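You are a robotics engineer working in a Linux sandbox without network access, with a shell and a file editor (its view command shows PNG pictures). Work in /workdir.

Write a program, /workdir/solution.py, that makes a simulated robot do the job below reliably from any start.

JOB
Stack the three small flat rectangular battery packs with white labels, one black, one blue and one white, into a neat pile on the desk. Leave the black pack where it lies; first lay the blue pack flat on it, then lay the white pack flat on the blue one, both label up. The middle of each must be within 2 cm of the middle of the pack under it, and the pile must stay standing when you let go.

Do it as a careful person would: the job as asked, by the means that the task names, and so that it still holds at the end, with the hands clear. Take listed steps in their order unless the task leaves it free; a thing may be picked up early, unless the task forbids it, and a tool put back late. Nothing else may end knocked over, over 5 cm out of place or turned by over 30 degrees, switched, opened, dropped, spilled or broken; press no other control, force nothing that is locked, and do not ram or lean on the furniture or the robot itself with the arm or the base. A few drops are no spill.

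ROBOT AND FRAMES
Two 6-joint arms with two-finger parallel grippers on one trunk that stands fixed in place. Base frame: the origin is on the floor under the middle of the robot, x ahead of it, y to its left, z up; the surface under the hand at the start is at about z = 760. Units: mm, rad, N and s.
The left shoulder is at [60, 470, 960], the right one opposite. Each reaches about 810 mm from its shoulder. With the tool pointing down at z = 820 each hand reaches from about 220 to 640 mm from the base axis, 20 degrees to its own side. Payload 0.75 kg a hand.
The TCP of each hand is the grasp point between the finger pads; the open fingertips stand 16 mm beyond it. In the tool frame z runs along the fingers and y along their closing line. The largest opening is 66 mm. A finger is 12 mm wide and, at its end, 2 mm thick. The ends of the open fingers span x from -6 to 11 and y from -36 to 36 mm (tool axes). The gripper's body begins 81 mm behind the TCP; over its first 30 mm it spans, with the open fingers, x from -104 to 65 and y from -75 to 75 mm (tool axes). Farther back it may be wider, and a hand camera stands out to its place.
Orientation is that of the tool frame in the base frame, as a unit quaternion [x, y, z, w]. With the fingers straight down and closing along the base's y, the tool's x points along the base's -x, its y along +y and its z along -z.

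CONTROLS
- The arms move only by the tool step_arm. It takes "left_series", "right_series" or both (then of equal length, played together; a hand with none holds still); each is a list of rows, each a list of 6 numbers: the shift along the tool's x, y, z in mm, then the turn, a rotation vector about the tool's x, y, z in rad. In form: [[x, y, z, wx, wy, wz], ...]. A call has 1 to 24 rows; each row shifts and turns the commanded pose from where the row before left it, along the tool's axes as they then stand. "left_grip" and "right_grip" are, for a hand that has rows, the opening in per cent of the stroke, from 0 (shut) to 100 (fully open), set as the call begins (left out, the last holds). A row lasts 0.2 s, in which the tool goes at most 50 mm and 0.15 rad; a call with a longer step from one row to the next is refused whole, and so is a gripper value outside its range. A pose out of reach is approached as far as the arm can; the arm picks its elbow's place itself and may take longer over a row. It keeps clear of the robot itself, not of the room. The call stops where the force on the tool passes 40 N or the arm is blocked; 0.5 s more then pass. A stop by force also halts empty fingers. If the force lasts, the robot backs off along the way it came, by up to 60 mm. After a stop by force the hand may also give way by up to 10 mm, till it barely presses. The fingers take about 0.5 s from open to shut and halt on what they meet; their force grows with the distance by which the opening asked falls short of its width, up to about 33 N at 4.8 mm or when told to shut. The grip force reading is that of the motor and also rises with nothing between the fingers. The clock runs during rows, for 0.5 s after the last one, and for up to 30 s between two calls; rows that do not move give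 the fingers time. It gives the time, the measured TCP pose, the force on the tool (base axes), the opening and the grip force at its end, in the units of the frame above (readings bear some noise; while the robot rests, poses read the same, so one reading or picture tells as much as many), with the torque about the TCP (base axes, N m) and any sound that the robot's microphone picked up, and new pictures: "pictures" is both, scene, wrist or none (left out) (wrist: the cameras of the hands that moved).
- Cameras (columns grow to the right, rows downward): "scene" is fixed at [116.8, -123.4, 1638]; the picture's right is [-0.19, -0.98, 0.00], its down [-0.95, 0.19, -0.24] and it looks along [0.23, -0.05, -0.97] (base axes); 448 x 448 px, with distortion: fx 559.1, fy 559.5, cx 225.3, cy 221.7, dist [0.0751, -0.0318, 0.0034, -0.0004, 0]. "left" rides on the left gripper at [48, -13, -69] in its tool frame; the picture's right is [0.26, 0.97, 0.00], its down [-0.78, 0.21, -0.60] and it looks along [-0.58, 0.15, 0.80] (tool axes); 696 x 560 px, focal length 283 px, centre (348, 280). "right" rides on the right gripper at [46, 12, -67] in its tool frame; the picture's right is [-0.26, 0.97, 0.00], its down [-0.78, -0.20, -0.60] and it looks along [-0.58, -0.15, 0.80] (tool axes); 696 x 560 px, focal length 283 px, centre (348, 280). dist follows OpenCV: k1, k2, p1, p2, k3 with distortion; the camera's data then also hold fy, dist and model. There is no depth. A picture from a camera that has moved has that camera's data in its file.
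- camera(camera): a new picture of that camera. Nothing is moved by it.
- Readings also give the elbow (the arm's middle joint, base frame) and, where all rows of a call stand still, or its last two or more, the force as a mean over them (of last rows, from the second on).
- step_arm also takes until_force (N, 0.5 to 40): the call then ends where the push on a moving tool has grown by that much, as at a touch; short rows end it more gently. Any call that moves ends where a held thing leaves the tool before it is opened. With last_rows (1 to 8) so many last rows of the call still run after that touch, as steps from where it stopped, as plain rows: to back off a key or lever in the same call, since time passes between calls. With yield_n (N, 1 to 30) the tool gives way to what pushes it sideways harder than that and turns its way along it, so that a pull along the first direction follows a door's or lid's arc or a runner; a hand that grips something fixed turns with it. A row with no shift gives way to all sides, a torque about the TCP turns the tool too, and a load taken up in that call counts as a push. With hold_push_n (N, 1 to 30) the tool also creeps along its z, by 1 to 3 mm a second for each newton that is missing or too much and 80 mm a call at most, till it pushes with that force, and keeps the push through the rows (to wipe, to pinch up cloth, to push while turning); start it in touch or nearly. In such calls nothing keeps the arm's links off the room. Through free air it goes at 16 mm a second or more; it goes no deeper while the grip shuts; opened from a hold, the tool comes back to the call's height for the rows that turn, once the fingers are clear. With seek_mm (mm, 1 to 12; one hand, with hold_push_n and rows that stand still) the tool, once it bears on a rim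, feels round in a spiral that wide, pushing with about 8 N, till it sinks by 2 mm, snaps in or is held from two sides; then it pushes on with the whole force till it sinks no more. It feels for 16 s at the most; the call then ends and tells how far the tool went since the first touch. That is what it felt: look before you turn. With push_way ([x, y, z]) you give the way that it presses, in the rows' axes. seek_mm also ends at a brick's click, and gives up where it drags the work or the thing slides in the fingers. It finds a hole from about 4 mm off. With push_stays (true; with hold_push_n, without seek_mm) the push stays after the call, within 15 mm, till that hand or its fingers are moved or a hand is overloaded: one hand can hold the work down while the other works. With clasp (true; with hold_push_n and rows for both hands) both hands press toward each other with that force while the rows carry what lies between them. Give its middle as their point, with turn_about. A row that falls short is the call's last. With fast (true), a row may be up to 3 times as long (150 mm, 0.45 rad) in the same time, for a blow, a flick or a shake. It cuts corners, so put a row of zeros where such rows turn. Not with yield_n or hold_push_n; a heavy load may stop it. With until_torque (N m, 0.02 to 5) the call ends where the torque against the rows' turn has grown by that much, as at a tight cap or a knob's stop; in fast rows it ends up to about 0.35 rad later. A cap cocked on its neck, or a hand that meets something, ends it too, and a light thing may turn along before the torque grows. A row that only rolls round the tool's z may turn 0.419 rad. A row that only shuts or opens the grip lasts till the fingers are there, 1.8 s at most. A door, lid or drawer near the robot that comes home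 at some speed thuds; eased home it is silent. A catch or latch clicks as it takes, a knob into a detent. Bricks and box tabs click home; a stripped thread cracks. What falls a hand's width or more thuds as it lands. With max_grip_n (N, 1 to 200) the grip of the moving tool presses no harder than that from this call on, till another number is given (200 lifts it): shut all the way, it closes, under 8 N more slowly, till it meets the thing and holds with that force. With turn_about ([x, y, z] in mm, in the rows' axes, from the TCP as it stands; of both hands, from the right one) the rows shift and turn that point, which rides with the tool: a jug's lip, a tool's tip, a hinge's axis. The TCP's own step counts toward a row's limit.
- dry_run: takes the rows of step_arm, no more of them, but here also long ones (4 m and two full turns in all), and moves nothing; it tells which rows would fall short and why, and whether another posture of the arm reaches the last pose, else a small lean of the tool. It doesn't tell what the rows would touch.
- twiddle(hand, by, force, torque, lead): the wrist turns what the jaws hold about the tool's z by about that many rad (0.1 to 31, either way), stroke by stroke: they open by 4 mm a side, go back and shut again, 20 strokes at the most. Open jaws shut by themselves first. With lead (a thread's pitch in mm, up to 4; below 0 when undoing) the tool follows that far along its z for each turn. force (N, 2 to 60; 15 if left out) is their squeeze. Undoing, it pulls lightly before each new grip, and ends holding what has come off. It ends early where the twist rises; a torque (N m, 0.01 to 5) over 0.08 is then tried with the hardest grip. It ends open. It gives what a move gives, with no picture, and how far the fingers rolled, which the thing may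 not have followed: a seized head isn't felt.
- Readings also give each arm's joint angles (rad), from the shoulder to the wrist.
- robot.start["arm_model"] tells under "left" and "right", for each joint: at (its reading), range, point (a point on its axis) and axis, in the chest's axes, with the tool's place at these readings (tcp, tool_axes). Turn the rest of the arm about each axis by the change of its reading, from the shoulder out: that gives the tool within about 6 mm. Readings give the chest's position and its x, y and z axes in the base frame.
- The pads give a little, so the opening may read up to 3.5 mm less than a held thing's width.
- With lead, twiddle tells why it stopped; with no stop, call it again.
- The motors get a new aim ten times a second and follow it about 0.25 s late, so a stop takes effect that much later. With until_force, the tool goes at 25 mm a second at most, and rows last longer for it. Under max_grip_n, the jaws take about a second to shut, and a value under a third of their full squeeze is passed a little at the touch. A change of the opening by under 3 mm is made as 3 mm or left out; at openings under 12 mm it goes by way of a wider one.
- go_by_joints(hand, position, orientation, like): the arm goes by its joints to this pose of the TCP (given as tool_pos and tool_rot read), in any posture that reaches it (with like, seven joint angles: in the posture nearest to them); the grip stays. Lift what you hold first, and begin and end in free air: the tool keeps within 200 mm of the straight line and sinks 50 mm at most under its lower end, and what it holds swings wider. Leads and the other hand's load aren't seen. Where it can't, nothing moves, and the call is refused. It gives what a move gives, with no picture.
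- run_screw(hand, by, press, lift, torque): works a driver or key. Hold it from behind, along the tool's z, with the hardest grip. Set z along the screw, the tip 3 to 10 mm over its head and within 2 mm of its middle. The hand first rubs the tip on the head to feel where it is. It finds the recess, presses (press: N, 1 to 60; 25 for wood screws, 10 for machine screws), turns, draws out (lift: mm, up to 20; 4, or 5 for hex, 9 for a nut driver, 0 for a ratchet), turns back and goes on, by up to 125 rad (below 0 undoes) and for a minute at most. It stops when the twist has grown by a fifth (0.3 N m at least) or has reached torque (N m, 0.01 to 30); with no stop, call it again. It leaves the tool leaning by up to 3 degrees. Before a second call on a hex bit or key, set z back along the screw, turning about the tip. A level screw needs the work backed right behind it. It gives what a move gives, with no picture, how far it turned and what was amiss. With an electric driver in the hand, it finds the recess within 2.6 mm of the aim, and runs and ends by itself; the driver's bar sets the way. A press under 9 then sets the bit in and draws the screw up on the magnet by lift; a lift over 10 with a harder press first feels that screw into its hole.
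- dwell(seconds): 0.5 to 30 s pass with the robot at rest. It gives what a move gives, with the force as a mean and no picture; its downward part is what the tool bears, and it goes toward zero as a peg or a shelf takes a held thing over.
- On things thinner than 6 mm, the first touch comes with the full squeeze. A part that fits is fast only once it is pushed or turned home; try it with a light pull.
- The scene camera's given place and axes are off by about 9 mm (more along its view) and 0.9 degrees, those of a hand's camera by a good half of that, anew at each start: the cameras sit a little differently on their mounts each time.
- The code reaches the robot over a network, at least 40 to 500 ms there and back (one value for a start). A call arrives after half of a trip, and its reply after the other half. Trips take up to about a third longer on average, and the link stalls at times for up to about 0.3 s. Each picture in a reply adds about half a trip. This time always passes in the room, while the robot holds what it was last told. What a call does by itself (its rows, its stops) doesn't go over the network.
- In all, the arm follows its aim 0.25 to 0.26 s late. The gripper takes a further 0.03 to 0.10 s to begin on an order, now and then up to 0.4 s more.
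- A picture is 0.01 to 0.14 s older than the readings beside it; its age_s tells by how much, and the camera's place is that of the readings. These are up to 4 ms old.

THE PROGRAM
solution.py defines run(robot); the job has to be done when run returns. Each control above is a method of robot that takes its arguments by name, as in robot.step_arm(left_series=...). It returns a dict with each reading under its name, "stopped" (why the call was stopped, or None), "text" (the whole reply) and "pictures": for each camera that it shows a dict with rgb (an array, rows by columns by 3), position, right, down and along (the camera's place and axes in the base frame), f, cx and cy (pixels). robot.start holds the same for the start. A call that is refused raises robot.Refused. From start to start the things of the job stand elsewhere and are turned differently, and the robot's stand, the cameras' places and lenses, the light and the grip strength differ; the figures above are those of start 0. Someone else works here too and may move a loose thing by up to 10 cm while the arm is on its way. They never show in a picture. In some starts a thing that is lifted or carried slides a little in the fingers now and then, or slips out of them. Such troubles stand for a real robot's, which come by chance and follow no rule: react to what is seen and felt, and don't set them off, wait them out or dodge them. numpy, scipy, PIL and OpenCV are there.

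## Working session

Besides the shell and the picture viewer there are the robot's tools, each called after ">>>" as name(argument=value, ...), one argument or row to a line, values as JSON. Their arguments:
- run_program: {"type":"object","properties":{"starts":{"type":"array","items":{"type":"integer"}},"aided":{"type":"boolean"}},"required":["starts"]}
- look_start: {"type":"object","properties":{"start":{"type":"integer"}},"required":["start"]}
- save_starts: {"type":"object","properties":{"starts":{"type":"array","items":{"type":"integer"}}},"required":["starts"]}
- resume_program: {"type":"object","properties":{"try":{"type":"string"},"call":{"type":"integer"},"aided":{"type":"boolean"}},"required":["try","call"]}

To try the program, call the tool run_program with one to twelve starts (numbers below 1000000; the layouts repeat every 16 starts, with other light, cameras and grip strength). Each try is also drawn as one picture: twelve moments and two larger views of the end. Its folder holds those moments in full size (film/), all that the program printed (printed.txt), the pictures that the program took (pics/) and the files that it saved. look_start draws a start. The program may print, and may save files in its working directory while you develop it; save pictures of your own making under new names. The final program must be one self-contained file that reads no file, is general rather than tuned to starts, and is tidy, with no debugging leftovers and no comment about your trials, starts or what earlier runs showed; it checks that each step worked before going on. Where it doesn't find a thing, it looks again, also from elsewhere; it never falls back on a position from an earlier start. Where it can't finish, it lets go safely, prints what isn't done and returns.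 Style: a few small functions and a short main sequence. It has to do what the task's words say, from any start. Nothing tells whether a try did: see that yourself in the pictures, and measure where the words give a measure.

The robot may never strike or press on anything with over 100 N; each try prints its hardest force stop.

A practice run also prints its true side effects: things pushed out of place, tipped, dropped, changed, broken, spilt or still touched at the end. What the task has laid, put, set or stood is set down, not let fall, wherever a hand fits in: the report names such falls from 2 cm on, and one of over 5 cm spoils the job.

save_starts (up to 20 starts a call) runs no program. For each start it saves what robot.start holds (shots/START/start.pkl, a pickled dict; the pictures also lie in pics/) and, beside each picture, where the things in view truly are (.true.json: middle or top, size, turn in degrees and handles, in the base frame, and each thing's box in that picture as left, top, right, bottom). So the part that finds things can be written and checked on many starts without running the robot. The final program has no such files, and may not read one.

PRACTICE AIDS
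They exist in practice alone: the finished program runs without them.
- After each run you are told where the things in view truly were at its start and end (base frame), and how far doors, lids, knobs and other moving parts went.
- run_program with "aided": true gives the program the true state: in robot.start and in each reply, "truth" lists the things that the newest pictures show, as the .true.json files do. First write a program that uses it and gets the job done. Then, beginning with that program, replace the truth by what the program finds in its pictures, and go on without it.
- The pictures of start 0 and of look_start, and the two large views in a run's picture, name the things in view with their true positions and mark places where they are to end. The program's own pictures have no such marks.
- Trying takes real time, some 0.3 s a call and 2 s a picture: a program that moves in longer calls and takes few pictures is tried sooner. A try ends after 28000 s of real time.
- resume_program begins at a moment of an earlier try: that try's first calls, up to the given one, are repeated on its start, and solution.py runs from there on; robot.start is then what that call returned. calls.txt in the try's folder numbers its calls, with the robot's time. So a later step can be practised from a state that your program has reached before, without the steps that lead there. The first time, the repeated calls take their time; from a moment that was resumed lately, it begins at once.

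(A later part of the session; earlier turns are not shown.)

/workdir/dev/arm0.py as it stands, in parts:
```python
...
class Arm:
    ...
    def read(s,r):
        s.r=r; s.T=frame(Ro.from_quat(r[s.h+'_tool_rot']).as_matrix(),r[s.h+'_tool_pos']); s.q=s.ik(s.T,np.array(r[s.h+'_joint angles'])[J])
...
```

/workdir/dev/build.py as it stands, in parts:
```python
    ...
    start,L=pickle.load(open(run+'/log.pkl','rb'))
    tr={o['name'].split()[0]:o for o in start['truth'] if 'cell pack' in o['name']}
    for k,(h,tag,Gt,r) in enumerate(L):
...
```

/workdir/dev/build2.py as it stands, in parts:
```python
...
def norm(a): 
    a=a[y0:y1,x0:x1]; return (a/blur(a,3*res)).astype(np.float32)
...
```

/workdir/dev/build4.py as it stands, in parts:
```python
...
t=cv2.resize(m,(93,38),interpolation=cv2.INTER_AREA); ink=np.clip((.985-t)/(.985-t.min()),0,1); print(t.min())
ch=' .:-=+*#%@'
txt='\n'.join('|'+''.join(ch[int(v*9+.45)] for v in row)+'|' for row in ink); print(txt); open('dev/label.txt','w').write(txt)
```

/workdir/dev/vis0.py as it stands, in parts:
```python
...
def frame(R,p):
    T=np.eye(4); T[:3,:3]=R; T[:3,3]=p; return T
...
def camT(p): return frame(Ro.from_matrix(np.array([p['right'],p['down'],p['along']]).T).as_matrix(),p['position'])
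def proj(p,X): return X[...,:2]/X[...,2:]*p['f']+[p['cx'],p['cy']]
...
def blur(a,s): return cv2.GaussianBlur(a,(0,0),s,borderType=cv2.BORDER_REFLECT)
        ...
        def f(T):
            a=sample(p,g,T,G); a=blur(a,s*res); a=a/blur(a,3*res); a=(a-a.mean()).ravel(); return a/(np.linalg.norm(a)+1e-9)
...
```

View /tmp/f.png

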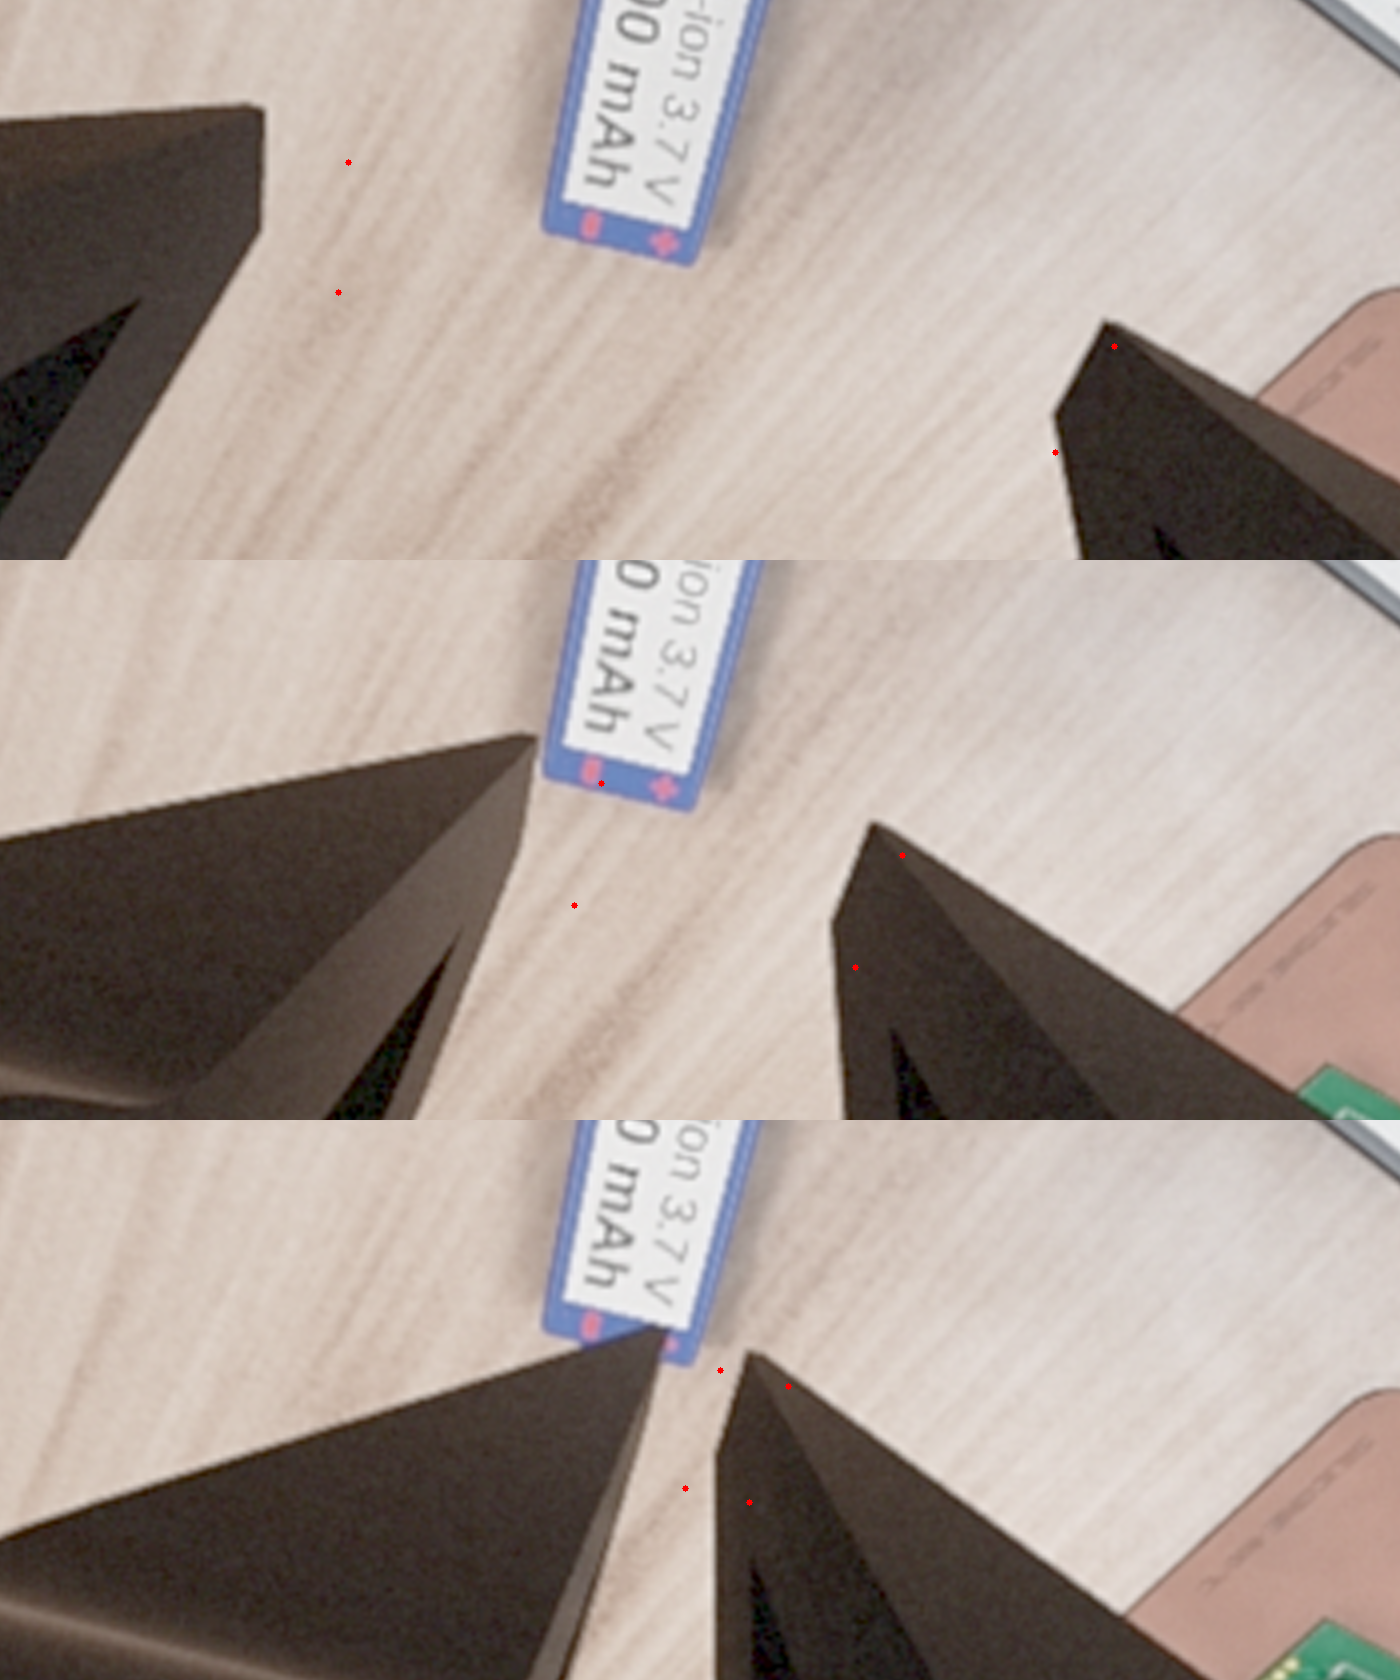

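```bash
cd /workdir; cat > /tmp/a.py <<'E'
import sys; sys.path.insert(0,'/workdir/dev')
from vis0 import *
from scipy.optimize import least_squares
start,L=pickle.load(open('runs/003_start12/log.pkl','rb'))
h,tag,G,r=L[11]; p=r['pictures'][h]
T=frame(Ro.from_quat(r[h+'_tool_rot']).as_matrix(),r[h+'_tool_pos']); X=np.linalg.inv(T)@camT(p)
px=lambda x,y,k:(np.array([x,y-560*k])+.5)/4-.5+170
D={ (0,-1):[(263,110),(260,232),(0,121),(65,558)],(0,1):[(1105,320),(1055,412),(1400,484),(1082,558)],
    (1,-1):[(535,738),(521,848),(0,836),(414,1118)],(1,1):[(873,822),(833,922),(1290,1088),(846,1118)],
    (2,-1):[(668,1330),None,(0,1534),None],(2,1):[(748,1350),(716,1455),(1200,1666),(717,1678)]}
Ws=[L[k][3]['left_width'] for k in (11,13,14)]; print(Ws)
def res(x):
    t=x[:3]; hw,th,ax,ay,bx,w0=x[3:]; out=[]
    P=lambda v:proj(p,X[:3,:3].T@(np.array(v)-X[:3,3]-t))
    for (k,s),(A,B,E1,E3) in D.items():
        y=(Ws[k]+w0)/2
        out+=list(P([hw,s*y,16])-px(*A,k))
        def dl(a,b,q): a,b=P(a),P(b); n=(b-a)/np.linalg.norm(b-a); return n[0]*(q-a)[1]-n[1]*(q-a)[0]
        out.append(dl([hw,s*(y+th),16],[hw+ax*20,s*(y+th+ay*20),-4],px(*E1,k)))
        if B: out+=list(P([-hw,s*y,16])-px(*B,k)); out.append(dl([-hw,s*y,16],[-hw-bx*20,s*y,-4],px(*E3,k)))
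    out.append((th-1.5)*.3)
    return np.array(out)
r=least_squares(res,[0,0,0,6,2,.2,.4,.2,0]); print(r.x.round(3),r.fun)
E
python3 /tmp/a.py
```

```text
[66.1, 25.9, 5.9]
[-4.92  4.92  3.11  4.97  2.54  0.19  0.43  0.12  1.72] [-0.56  0.39  0.1  -0.64 -0.35 -0.1  -0.93 -0.85  1.03 -1.25 -0.14  2.12 -1.02 -0.13  0.84 -2.51  0.11  5.55 -0.19 -0.32  0.17 -0.03 -0.02  0.27 -2.43 -0.37 -0.42  1.1   0.37 -0.35  0.91  0.27 -1.75  0.31]
```

```bash
cd /workdir; cat > /tmp/a.py <<'E'
import sys; sys.path.insert(0,'/workdir/dev')
from vis0 import *
# mean look of the finger ends over all starts, mirrored to the left hand
ims=[]
for i in range(12):
    s=pickle.load(open(f'shots/{i}/start.pkl','rb'))
    for h in ['left','right']:
        a=s['pictures'][h]['rgb']; a=a if h=='left' else a[:,::-1]
        ims.append((255*(a[165:315,190:510]/255.)**.5).astype(np.uint8))
cv2.imwrite('/tmp/f.png',np.vstack([np.hstack(ims[i:i+4]) for i in range(0,24,4)])[:,:,::-1])
E
python3 /tmp/a.py
```

```text
(no output)
```

View /tmp/f.png

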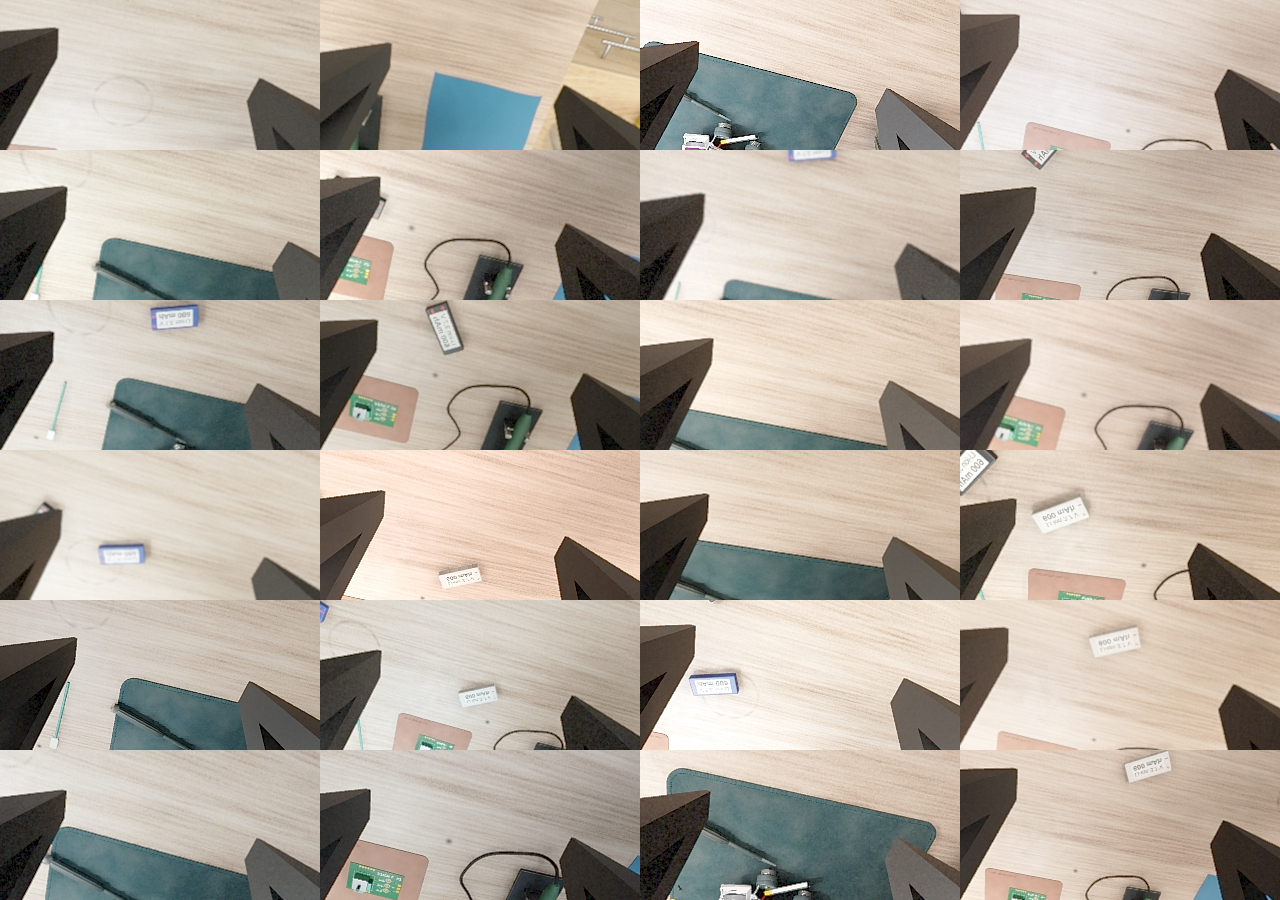

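```bash
cd /workdir; cat > dev/fing.py <<'E'
import sys; sys.path.insert(0,'/workdir/dev')
from vis0 import *
from scipy.optimize import least_squares
NOM={h:frame(Ro.from_matrix(np.array([[.2555*s,.9668,0],[-.776,.205*s,-.5966],[-.577,.153*s,.8023]]).T).as_matrix(),[48,-13*s,-68.6]) for h,s in (('left',1),('right',-1))}
def outline(m,h):
    hw,th,ax,ay,bx,th2=m; E=[]
    for s in (-1,1):
        y=33; t=th if s==(-1 if h=='left' else 1) else th2
        E+=[([hw+ax*14,s*(y+t+ay*14),2],[hw,s*(y+t),16],s),([hw,s*y,16],[-hw,s*y,16],s),([-hw,s*y,16],[-hw-bx*14,s*y,2],s)]
    return E
def points(m,h,p,X,t,n=12):
    P=[];N=[]
    for a,b,s in outline(m,h):
        Q=np.linspace(a,b,n+2)[1:-1]; u=proj(p,(Q-X[:3,3]-t[:,None])@X[:3,:3]); d=u[:,-1]-u[:,0]; d/=np.linalg.norm(d,axis=1)[:,None]
        P.append(u); N.append(np.repeat((np.c_[d[:,1],-d[:,0]]*-s)[:,None],n,1))
    return np.concatenate(P,1),np.concatenate(N,1)
def search(m,h,p,X,g):
    t=np.zeros(3)
    for step,half,sig in ((1,12,1.5),(.25,6,1)):
        gs=blur(g,sig); ax=np.arange(-half,half+1)*step
        T=t+np.stack(np.meshgrid(ax,ax,ax),-1).reshape(-1,3)
        P,N=points(m,h,p,X,T); f=lambda u:cv2.remap(gs,u.astype(np.float32),None,cv2.INTER_LINEAR)
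        o,i=f(P+N*sig),f(P-N*sig); c=((o-i)/(o+i+20)).mean(1); t=T[c.argmax()]
    return t,c.max()
if __name__=='__main__':
    m=np.array([5,2,.19,.43,.12,2]); data=[]
    for i in range(60):
        s=pickle.load(open(f'shots/{i}/start.pkl','rb'))
        for h in ['left','right']:
            p=s['pictures'][h]; data.append([h,p,p['rgb'].astype(np.float32).mean(2),None,None])
    for it in range(2):
        use=[]
        for d in data:
            h,p,g=d[:3]; t,c=search(m,h,p,NOM[h],g); d[3:]=t,c
            P,N=points(m,h,p,NOM[h],t[None]); P,N=P[0],N[0]; o=np.arange(-4,4.1,.25)
            prof=cv2.remap(blur(g,.7),(P[:,None]+N[:,None]*o[:,None]).astype(np.float32),None,cv2.INTER_CUBIC)
            mid=(prof[:,:3].mean(1)+prof[:,-3:].mean(1))/2; ok=prof[:,-3:].mean(1)>prof[:,:3].mean(1)+60
            e=np.array([np.interp(mm,np.maximum.accumulate(pr),o) for mm,pr in zip(mid,prof)])
            if ok.mean()>.9: use.append((h,p,t,P+N*e[:,None],ok))
        def one(m,u,x):
            h,p,t,Q,ok=u; X=NOM[h].copy()
            P,N=points(m,h,p,X,x[None]); return ((Q-P[0])*N[0]).sum(1)*ok
        def allres(m):
            out=[]
            for u in use:
                t=u[2]; r=one(m,u,t); Jm=np.array([one(m,u,t+d)-r for d in np.eye(3)*.1]).T/.1
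                out.append(r-Jm@np.linalg.lstsq(Jm,r,rcond=None)[0])
            return np.concatenate(out)
        r=least_squares(allres,m,loss='soft_l1',f_scale=.3,max_nfev=8); m=r.x; print(len(use),m.round(3),r.fun.std(),r.fun.reshape(len(use),6,-1).mean((0,2)),r.fun.reshape(len(use),6,-1).mean(2).std(0))
    for h in ['left','right']:
        T=np.array([d[3] for d in data if d[0]==h]); print(h,T.mean(0),T.std(0),T.min(0),T.max(0), np.sort([d[4] for d in data if d[0]==h])[:5])
    ims=[]
    for h,p,g,t,c in sorted(data,key=lambda d:d[4])[:12]:
        im=cv2.resize((255*(p['rgb']/255.)**.5).astype(np.uint8),None,fx=2,fy=2)
        for u in points(m,h,p,NOM[h],t[None])[0][0]: cv2.circle(im,tuple(((u+.5)*2).astype(int)),1,(255,0,0),-1)
        ims.append(im[340:620,350:1050])
    cv2.imwrite('/tmp/f.png',np.vstack([np.hstack(ims[i:i+2]) for i in range(0,12,2)])[:,:,::-1])
E
time python3 dev/fing.py
```

```text
77 [5.08 0.62 0.2  0.43 0.18 0.29] 0.49877115576936926 [-0.06  0.   -0.03  0.05  0.19 -0.17] [0.54 0.39 0.3  0.56 0.39 0.3 ]
80 [5.07 0.75 0.21 0.42 0.18 0.42] 0.5189731899316349 [-0.08 -0.01 -0.01  0.06  0.21 -0.18] [0.56 0.41 0.32 0.57 0.41 0.31]
left [-3.92  1.65 -0.43] [4.2  3.39 6.23] [-12.    -3.75 -13.5 ] [ 4.75 11.25 12.75] [0.17 0.19 0.2  0.21 0.22]
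right [-4.22 -0.95  0.46] [4.05 3.42 4.72] [-11.25  -9.75  -9.75] [ 5.5  6.  13.5] [0.22 0.29 0.34 0.35 0.35]
real	0m30.074s
user	0m23.909s
sys	0m2.914s
```

View /tmp/f.png

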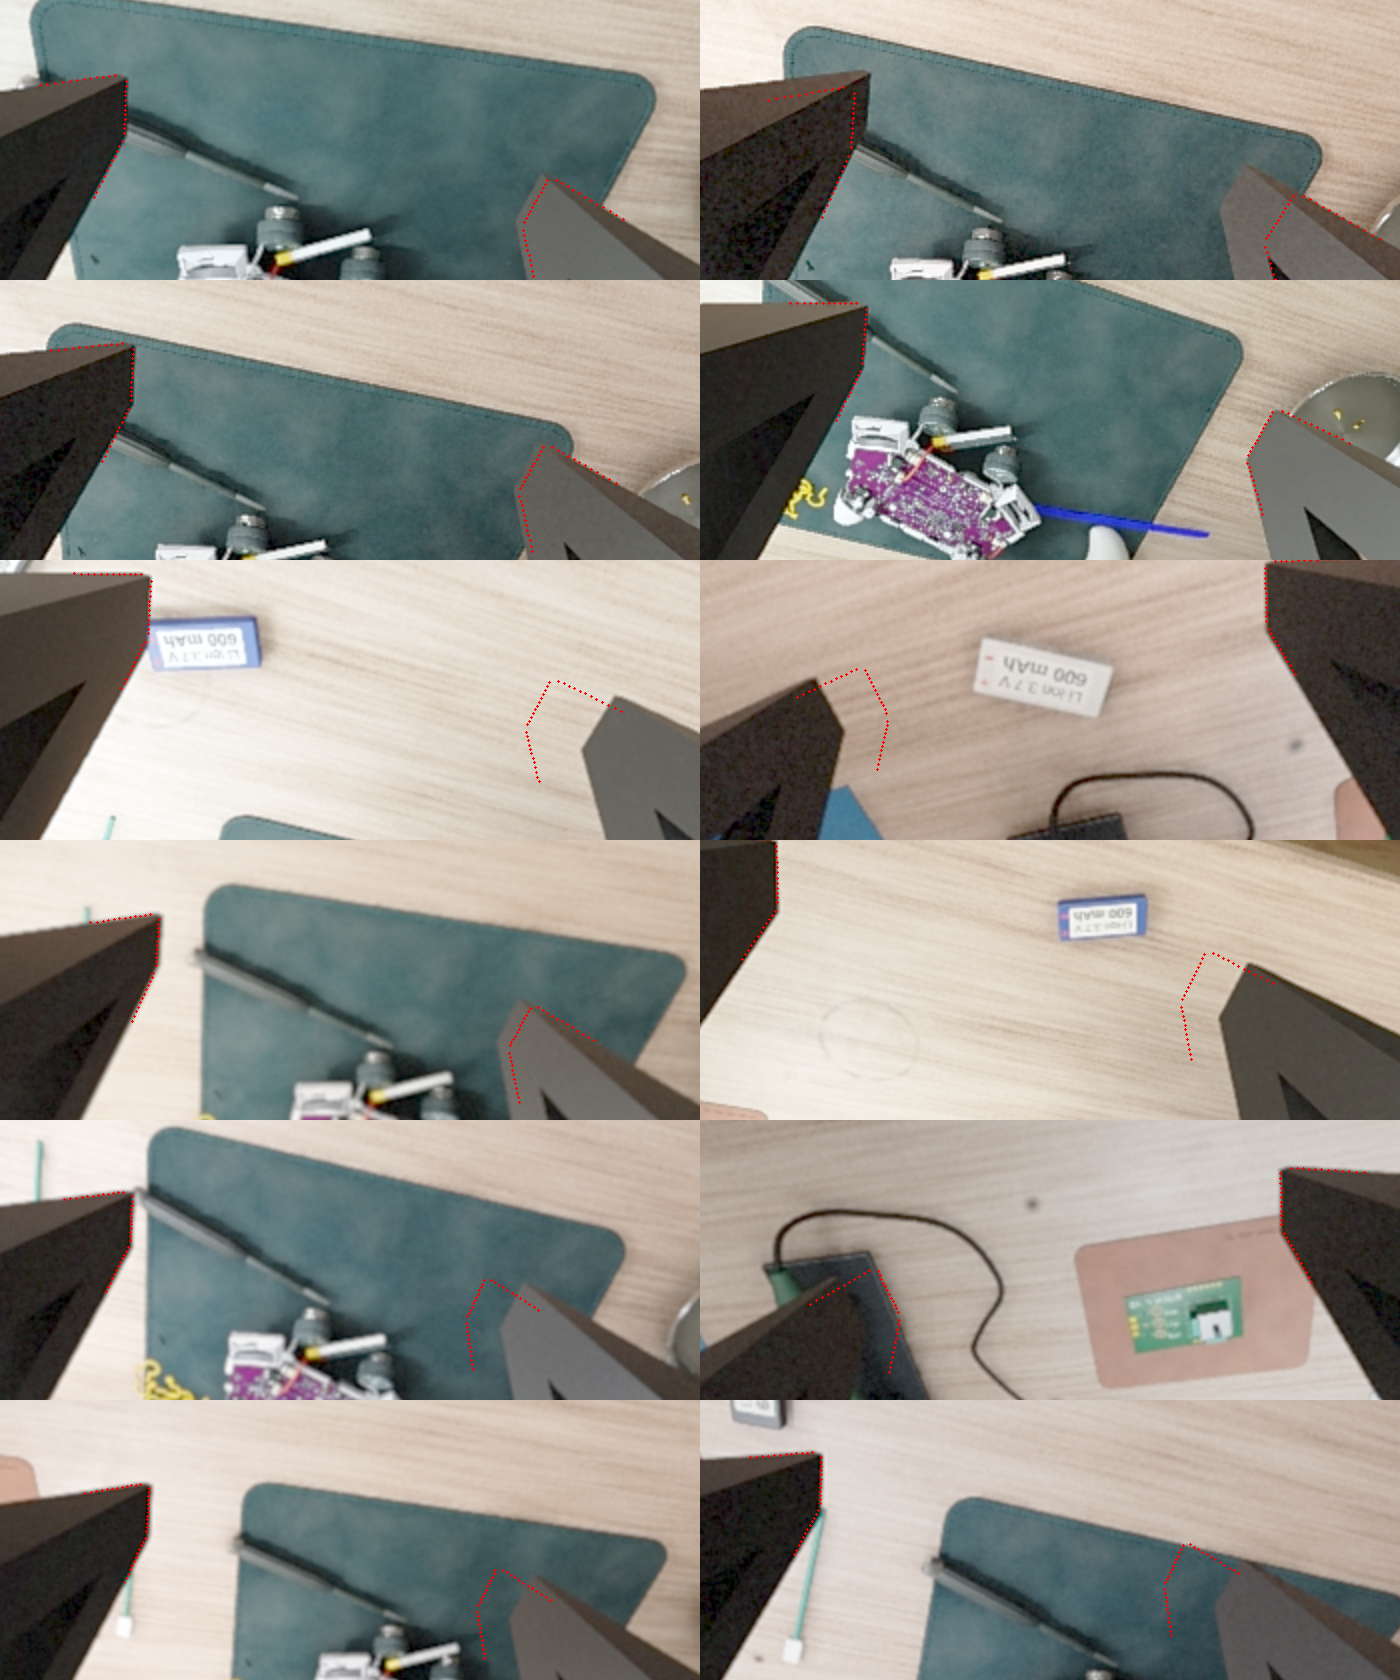

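```bash
cd /workdir; cat > dev/p_vision.py <<'E'
# ---------------------------------------------------------------- geometry

def rot(vector):
    return cv2.Rodrigues(np.array(vector, float))[0]


def rotvec(matrix):
    return Rotation.from_matrix(matrix).as_rotvec()


def pose(place=(0, 0, 0), turn=(0, 0, 0)):
    """A 4 x 4 pose from a place and a rotation vector or matrix."""
    out = np.eye(4)
    out[:3, :3] = turn if np.ndim(turn) == 2 else rot(turn)
    out[:3, 3] = place
    return out


def raised(frame, height):
    return pose((0, 0, height)) @ frame


def yaw_of(frame):
    return np.arctan2(frame[1, 0], frame[0, 0])


def flattened(frame):
    return pose(frame[:3, 3], (0, 0, yaw_of(frame)))


def tilt_of(frame):
    return np.degrees(np.arccos(np.clip(frame[2, 2], -1, 1)))


def apart(a, b):
    return norm(a[:2, 3] - b[:2, 3])


# ---------------------------------------------------------------- pictures

def blur(image, sigma):
    return cv2.GaussianBlur(image, (0, 0), sigma, borderType=cv2.BORDER_REFLECT)


def camera_pose(picture):
    axes = np.array([picture["right"], picture["down"], picture["along"]]).T
    return pose(picture["position"], Rotation.from_matrix(axes).as_matrix())


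def project(picture, points):
    """Pixels of points that are given in the camera's frame."""
    depth = np.maximum(points[..., 2], 1e-3)
    x, y = (np.clip(points[..., i] / depth, -2, 2) for i in (0, 1))
    if picture.get("dist") is not None:
        k1, k2, p1, p2, k3 = picture["dist"]
        r2 = np.minimum(x * x + y * y, 1)
        gain = 1 + r2 * (k1 + r2 * (k2 + r2 * k3))
        x, y = (x * gain + 2 * p1 * x * y + p2 * (r2 + 2 * x * x),
                y * gain + 2 * p2 * x * y + p1 * (r2 + 2 * y * y))
    return np.stack([x * picture["f"] + picture["cx"],
                     y * picture.get("fy", picture["f"]) + picture["cy"]], -1).astype(np.float32)


def plane_view(picture, image, plane, size, scale):
    """What the image shows of a rectangle about a plane's origin (camera frame), seen square on."""
    x, y = ((np.arange(round(s * scale)) + 0.5) / scale - s / 2 for s in size)
    points = plane[:3, 3] + x[None, :, None] * plane[:3, 0] - y[:, None, None] * plane[:3, 1]
    return cv2.remap(image, project(picture, points), None, cv2.INTER_LINEAR)


def pack_template(name, pixel):
    """A pack on wood at 1 px/mm, in the colour channel that shows it best."""
    body, wood = (0.9, 0.65) if name == "white" else (0.2, 0.85)
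    face = np.full((76, 151), wood, np.float32)
    face[8:-8, 8:-8] = body
    face[15:-15, 25:-25] = 1
    face[19:-19, 29:-29] = PRINT
    return cv2.resize(blur(face, PRINT_SCALE * np.hypot(0.5, 0.6 * pixel)), (60, 30), interpolation=cv2.INTER_AREA)


def likely_places(picture, name, plane, span):
    """(score, pose) of the best template matches in a square of a plane (camera frame)."""
    pixel = norm(plane[:3, 3]) / picture["f"]
    channel = picture["rgb"][..., 2 if name == "white" else 0].astype(np.float32)
    view = plane_view(picture, blur(channel, max(0.3, 0.45 / pixel)), plane, (span, span), 1)
    template, middle, found = pack_template(name, pixel), (span - 1) / 2, []
    for degrees in range(0, 360, 10):
        turned = cv2.warpAffine(view, cv2.getRotationMatrix2D((middle, middle), -degrees, 1), view.shape)
        match = cv2.matchTemplate(turned + 2 * DITHER[:span, :span], template, cv2.TM_CCOEFF_NORMED)
        for row, col in np.argwhere((match > 0.5) & (match == cv2.dilate(match, np.ones((21, 21))))):
            shift = pose((col + 29.5 - middle, middle - row - 14.5, 0))
            found.append((match[row, col], plane @ pose(turn=(0, 0, np.radians(degrees))) @ shift))
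    return sorted(found, key=lambda item: -item[0])


def colour_of(picture, pack):
    """Name of the pack at this pose (camera frame), from its rim's colour against its label's."""
    view = plane_view(picture, picture["rgb"], pack, (50, 14), 1) + 5.0
    rim = np.median(np.hstack([view[:, :3], view[:, -3:]]), axis=(0, 1))
    red, _, blue = rim / np.percentile(view[:, 6:-6], 75, axis=(0, 1))
    return "white" if red > 0.7 else "blue" if blue > 1.4 * red else "black"


def fit_print(picture, pack):
    """Refine a pack's pose (camera frame) on its label's print; returns the correlation and the pose."""
    grey = picture["rgb"].mean(2, dtype=np.float32)
    size, units = np.array(PRINT.shape[::-1]) / PRINT_SCALE, np.diag([0.15, 0.15, 0.5, 0.02, 0.02, 0.008])

    def pattern(image, sigma):
        image = blur(image + 1e-3, sigma * PRINT_SCALE)
        image = (image / blur(image, 3 * PRINT_SCALE)).ravel()
        return (image - image.mean()) / (norm(image - image.mean()) + 1e-6)

    def moved(by):
        ray = pack[:3, 3] / norm(pack[:3, 3])
        return pose(pack[:3, 3] + pack[:3, :2] @ by[:2] + ray * by[2], pack[:3, :3] @ rot(by[3:]))

    def seen(by):
        return pattern(plane_view(picture, grey, moved(by), size, PRINT_SCALE), sigma)

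    for sigma, damping in ((1.4, 3e-3), (0.8, 1e-3), (0.35, 1e-4)):
        wanted = pattern(PRINT, np.hypot(sigma, 0.7 * norm(pack[:3, 3]) / picture["f"]))
        for _ in range(10):
            slope = np.array([seen(unit) - seen(-unit) for unit in units]) / 2
            step = np.linalg.solve(slope @ slope.T + damping * np.diag([.01, .01, .1, 1, 1, .01]),
                                   slope @ (wanted - seen(np.zeros(6))))
            pack = moved(step @ units * 6 / max(6, np.abs(step).max()))
            if np.abs(step).max() < 0.1 * sigma:
                break
    return seen(np.zeros(6)) @ wanted, pack
E
cat > dev/t_find.py <<'E'
import numpy as np, cv2, pickle, json, time, sys
from numpy.linalg import norm, inv
from scipy.spatial.transform import Rotation
np.set_printoptions(precision=1,suppress=True,linewidth=220)
cv2.setNumThreads(1)
PRINT=1-.093*np.array([[' .:-=+*#%@'.index(c) for c in r[1:-1]] for r in open('dev/label.txt').read().split('\n')],np.float32); PRINT_SCALE=2.5
DITHER=np.random.default_rng(0).normal(size=(1200,1200)).astype(np.float32)
exec(open('dev/p_vision.py').read())
def truth(i):
    T={}
    for c in ['scene','left','right']:
        for o in json.load(open(f'shots/{i}/pics/000_{c}.true.json'))['things']:
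            if 'cell pack' in o['name']: T[o['name'].split()[0]]=pose(np.array(o['centre'])+[0,0,5],(0,0,np.radians(o['yaw'])))
    return T
if __name__=='__main__':
  for i in range(int(sys.argv[1]),int(sys.argv[2])):
    s=pickle.load(open(f'shots/{i}/start.pkl','rb')); T=truth(i)
    p=s['pictures']['scene']; C=camera_pose(p); t0=time.time(); out=f'{i:2d} '
    for name in ['black','blue','white']:
        c=likely_places(p,name,inv(C)@pose((400,0,770)),800); tr=None; fa=None; n=0
        for k,(sc,P) in enumerate(c):
            W=C@P
            if colour_of(p,P)!=name: continue
            if apart(W,T[name])<35:
                if tr is None: tr=(sc,fit_print(p,P)[0],apart(W,T[name]),np.degrees(yaw_of(inv(T[name])@W)))
            elif n<3:
                n+=1; f=fit_print(p,P)[0]
                fa=(max(fa[0],sc),max(fa[1],f)) if fa else (sc,f)
        out+=f'| {name} '+('%.2f %.2f d%2.0f a%4.0f'%tr if tr else '     NONE          ')+(' false %.2f %.2f '%fa if fa else ' '*17)
    print(out,'%.1fs'%(time.time()-t0),flush=True)
E
python3 dev/t_find.py 0 30 > /tmp/o1 & python3 dev/t_find.py 30 60 > /tmp/o2; wait; cat /tmp/o1 /tmp/o2
```

```text
 0 | black 0.80 0.97 d 7 a   0                 | blue 0.70 0.96 d 7 a   0                 | white 0.96 0.96 d 6 a  -0 false 0.62 0.59  4.2s
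 1 | black 0.75 0.78 d18 a   4 false 0.54 0.55 | blue 0.73 0.89 d15 a   0 false 0.52 0.62 | white 0.93 0.90 d21 a  -0 false 0.65 0.52  2.9s
 2 | black      NONE           false 0.51 0.38 | blue 0.71 0.96 d 7 a  -0                 | white 0.95 0.95 d 8 a  -0 false 0.59 0.57  2.9s
 3 | black 0.66 0.90 d13 a  -4 false 0.52 0.43 | blue 0.77 0.91 d14 a   0                 | white 0.95 0.90 d13 a  -0 false 0.60 0.69  2.6s
 4 | black 0.79 0.91 d 2 a   3                 | blue 0.69 0.95 d 8 a   0 false 0.52 0.32 | white 0.92 0.91 d 2 a  -0 false 0.66 0.32  2.6s
 5 | black 0.66 0.83 d15 a   2                 | blue 0.66 0.87 d19 a   0 false 0.51 0.66 | white 0.92 0.91 d12 a  -0 false 0.65 0.56  3.0s
 6 | black 0.83 0.90 d15 a  -3 false 0.52 0.30 | blue 0.80 0.84 d14 a   0                 | white 0.91 0.92 d19 a  -0 false 0.72 0.36  2.5s
 7 | black 0.68 0.82 d 3 a  -1                 | blue 0.74 0.85 d 5 a   0                 | white 0.87 0.85 d 5 a  -0 false 0.63 0.67  2.3s
 8 | black 0.68 0.95 d12 a  -1 false 0.53 0.61 | blue 0.79 0.94 d16 a   0                 | white 0.91 0.95 d16 a  -0 false 0.64 0.66  3.9s
 9 | black 0.72 0.87 d13 a   3                 | blue 0.84 0.88 d14 a   0                 | white 0.93 0.89 d12 a  -0 false 0.65 0.35  2.4s
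10 | black 0.69 0.82 d10 a   1 false 0.63 0.56 | blue 0.69 0.88 d 9 a   0 false 0.57 0.51 | white 0.93 0.87 d 6 a  -0 false 0.63 0.68  3.1s
11 | black 0.78 0.86 d26 a   4 false 0.53 0.21 | blue 0.73 0.83 d26 a   0                 | white 0.93 0.89 d27 a  -0 false 0.65 0.58  2.6s
12 | black 0.84 0.93 d17 a  -4 false 0.52 0.34 | blue 0.85 0.92 d17 a   0                 | white 0.92 0.93 d18 a  -0 false 0.61 0.68  2.5s
13 | black 0.76 0.90 d25 a  -2                 | blue 0.62 0.84 d29 a   0                 | white 0.95 0.92 d20 a  -0 false 0.63 0.76  2.6s
14 | black 0.86 0.91 d18 a  -1 false 0.52 0.66 | blue 0.86 0.88 d17 a   0                 | white 0.92 0.90 d18 a  -0 false 0.62 0.66  2.5s
15 | black 0.82 0.89 d 9 a   3 false 0.51 0.34 | blue 0.79 0.80 d11 a   0 false 0.50 0.21 | white 0.91 0.90 d10 a  -0 false 0.66 0.49  3.0s
16 | black 0.85 0.90 d14 a  -0 false 0.51 0.37 | blue 0.73 0.91 d15 a   0 false 0.50 0.70 | white 0.95 0.91 d14 a  -0 false 0.63 0.68  3.3s
17 | black 0.81 0.91 d26 a   4 false 0.57 0.31 | blue 0.82 0.90 d24 a   0                 | white 0.73 0.59 d27 a  -0 false 0.65 0.72  3.4s
18 | black 0.56 0.95 d16 a   6 false 0.53 0.55 | blue 0.73 0.96 d15 a   0 false 0.52 0.18 | white 0.92 0.93 d13 a  -0 false 0.64 0.67  3.2s
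19 | black 0.78 0.92 d20 a  -4 false 0.53 0.20 | blue 0.76 0.90 d21 a   0 false 0.52 0.63 | white 0.96 0.92 d18 a  -0 false 0.67 0.68  3.6s
20 | black 0.77 0.85 d21 a   3 false 0.55 0.28 | blue 0.74 0.89 d23 a   0                 | white 0.93 0.86 d21 a  -0 false 0.61 0.73  2.8s
21 | black 0.81 0.93 d 3 a   2 false 0.55 0.38 | blue 0.81 0.89 d 6 a   0                 | white 0.92 0.92 d 5 a  -0 false 0.63 0.69  2.8s
22 | black 0.74 0.90 d11 a  -3                 | blue 0.64 0.93 d11 a   0                 | white 0.93 0.91 d10 a  -0 false 0.66 0.58  2.4s
23 | black 0.88 0.95 d14 a  -1                 | blue 0.80 0.96 d12 a   0                 | white 0.91 0.93 d14 a  -0 false 0.63 0.68  2.3s
24 | black 0.74 0.96 d18 a  -1                 | blue 0.71 0.94 d18 a   0                 | white 0.89 0.95 d20 a  -0 false 0.65 0.70  2.6s
25 | black 0.79 0.95 d 9 a   3                 | blue 0.73 0.94 d 8 a   0                 | white 0.94 0.95 d 8 a  -0 false 0.67 0.48  2.4s
26 | black 0.72 0.78 d 8 a   1 false 0.57 0.51 | blue 0.69 0.82 d 6 a   0 false 0.59 0.45 | white 0.93 0.86 d 8 a  -0 false 0.68 0.39  3.7s
27 | black 0.71 0.95 d12 a   4                 | blue 0.77 0.97 d10 a   0                 | white 0.94 0.95 d14 a  -0 false 0.63 0.72  2.9s
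28 | black 0.74 0.94 d10 a  -4 false 0.55 0.56 | blue 0.80 0.94 d10 a   0 false 0.54 0.29 | white 0.95 0.92 d10 a  -0 false 0.68 0.37  3.1s
29 | black 0.89 0.90 d 5 a  -2                 | blue 0.83 0.89 d 5 a   0                 | white 0.93 0.91 d 7 a  -0 false 0.70 0.68  2.3s
30 | black 0.71 0.91 d 9 a  -1 false 0.51 0.36 | blue 0.74 0.93 d 9 a   0                 | white 0.92 0.90 d10 a  -0 false 0.61 0.64  3.1s
31 | black 0.78 0.94 d 6 a   3                 | blue      NONE                           | white 0.91 0.93 d 6 a  -0 false 0.65 0.70  2.3s
32 | black 0.80 0.94 d28 a   0 false 0.53 0.57 | blue 0.76 0.95 d28 a   0                 | white 0.89 0.90 d30 a  -0 false 0.65 0.64  2.7s
33 | black 0.68 0.93 d25 a   4 false 0.51 0.53 | blue 0.63 0.96 d23 a   0                 | white 0.94 0.93 d27 a  -0 false 0.61 0.58  3.3s
34 | black      NONE           false 0.52 0.17 | blue 0.70 0.91 d12 a   0                 | white 0.93 0.94 d11 a  -0 false 0.62 0.62  2.4s
35 | black 0.60 0.90 d24 a  -4                 | blue 0.64 0.93 d22 a   0                 | white 0.90 0.86 d24 a  -0 false 0.60 0.66  2.4s
36 | black 0.67 0.93 d17 a   3 false 0.52 0.34 | blue 0.69 0.92 d15 a   0                 | white 0.93 0.93 d16 a  -0 false 0.66 0.69  2.9s
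37 | black 0.77 0.94 d15 a   2                 | blue 0.74 0.94 d17 a   0                 | white      NONE           false 0.65 0.58  2.2s
38 | black 0.86 0.97 d10 a  -3 false 0.55 0.38 | blue 0.84 0.93 d 9 a   0                 | white 0.94 0.96 d10 a  -0 false 0.61 0.55  2.5s
39 | black 0.73 0.91 d 4 a  -1                 | blue 0.79 0.91 d 5 a   0                 | white 0.90 0.95 d 4 a  -0 false 0.61 0.42  2.3s
40 | black      NONE           false 0.77 0.93 | blue      NONE           false 0.73 0.91 | white 0.54 0.32 d30 a-160 false 0.63 0.64  3.4s
41 | black 0.82 0.92 d 9 a   3 false 0.52 0.31 | blue 0.78 0.93 d10 a   0                 | white 0.96 0.95 d 9 a  -0 false 0.61 0.73  2.7s
42 | black 0.74 0.88 d13 a   1 false 0.54 0.84 | blue 0.74 0.84 d14 a   0 false 0.57 0.49 | white 0.96 0.92 d13 a  -0 false 0.73 0.39  3.1s
43 | black 0.76 0.87 d 7 a   4 false 0.54 0.53 | blue 0.77 0.92 d 5 a   0                 | white 0.79 0.89 d13 a  -0 false 0.66 0.48  2.9s
44 | black 0.85 0.93 d 9 a  -4                 | blue 0.82 0.92 d 8 a   0                 | white 0.91 0.93 d 5 a  -0 false 0.65 0.61  2.5s
45 | black 0.84 0.95 d 4 a  -2 false 0.53 0.36 | blue 0.72 0.95 d 6 a   0                 | white 0.95 0.94 d 2 a  -0 false 0.64 0.60  2.7s
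46 | black 0.86 0.95 d 9 a  -1 false 0.53 0.63 | blue 0.81 0.95 d10 a   0                 | white 0.95 0.93 d 9 a  -0 false 0.68 0.38  3.1s
47 | black 0.85 0.89 d 9 a   3 false 0.52 0.33 | blue 0.79 0.80 d15 a   0 false 0.51 0.73 | white 0.90 0.90 d11 a  -0 false 0.66 0.71  3.5s
48 | black 0.73 0.96 d28 a   0 false 0.51 0.30 | blue 0.64 0.95 d27 a   0                 | white 0.93 0.96 d31 a  -0 false 0.63 0.65  3.3s
49 | black 0.79 0.92 d16 a   4                 | blue 0.81 0.95 d15 a   0                 | white 0.53 0.60 d25 a  -0 false 0.67 0.39  2.8s
50 | black 0.56 0.91 d17 a  -4 false 0.62 0.54 | blue 0.67 0.92 d13 a   0 false 0.54 0.61 | white 0.92 0.93 d15 a  -0 false 0.64 0.62  3.8s
51 | black 0.70 0.93 d 6 a  -4 false 0.53 0.92 | blue 0.66 0.92 d 4 a   0                 | white 0.96 0.94 d 4 a  -0 false 0.67 0.64  2.7s
52 | black 0.74 0.97 d 9 a   3 false 0.52 0.60 | blue      NONE                           | white 0.93 0.96 d 9 a  -0 false 0.64 0.72  2.4s
53 | black 0.69 0.44 d13 a   2                 | blue 0.77 0.64 d14 a   0                 | white 0.85 0.74 d13 a  -0 false 0.62 0.73  2.3s
54 | black 0.84 0.85 d 6 a  -3 false 0.51 0.28 | blue 0.89 0.76 d 7 a   0                 | white 0.93 0.90 d 7 a  -0 false 0.66 0.49  2.6s
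55 | black 0.84 0.94 d24 a  -1                 | blue 0.78 0.92 d22 a   0                 | white 0.93 0.93 d25 a  -0 false 0.62 0.67  2.4s
56 | black 0.80 0.91 d25 a  -1                 | blue 0.73 0.88 d24 a   0 false 0.53 0.33 | white 0.89 0.89 d30 a  -0 false 0.65 0.69  3.3s
57 | black 0.81 0.94 d10 a   3 false 0.58 0.59 | blue 0.73 0.88 d10 a   0                 | white 0.94 0.95 d 8 a  -0 false 0.66 0.44  3.1s
58 | black 0.78 0.64 d15 a   1 false 0.73 0.84 | blue      NONE           false 0.60 0.63 | white 0.95 0.81 d14 a  -0 false 0.74 0.52  3.2s
59 | black 0.74 0.87 d 5 a   4                 | blue 0.69 0.93 d 7 a   0                 | white 0.93 0.96 d 5 a  -0 false 0.61 0.67  2.7s
```

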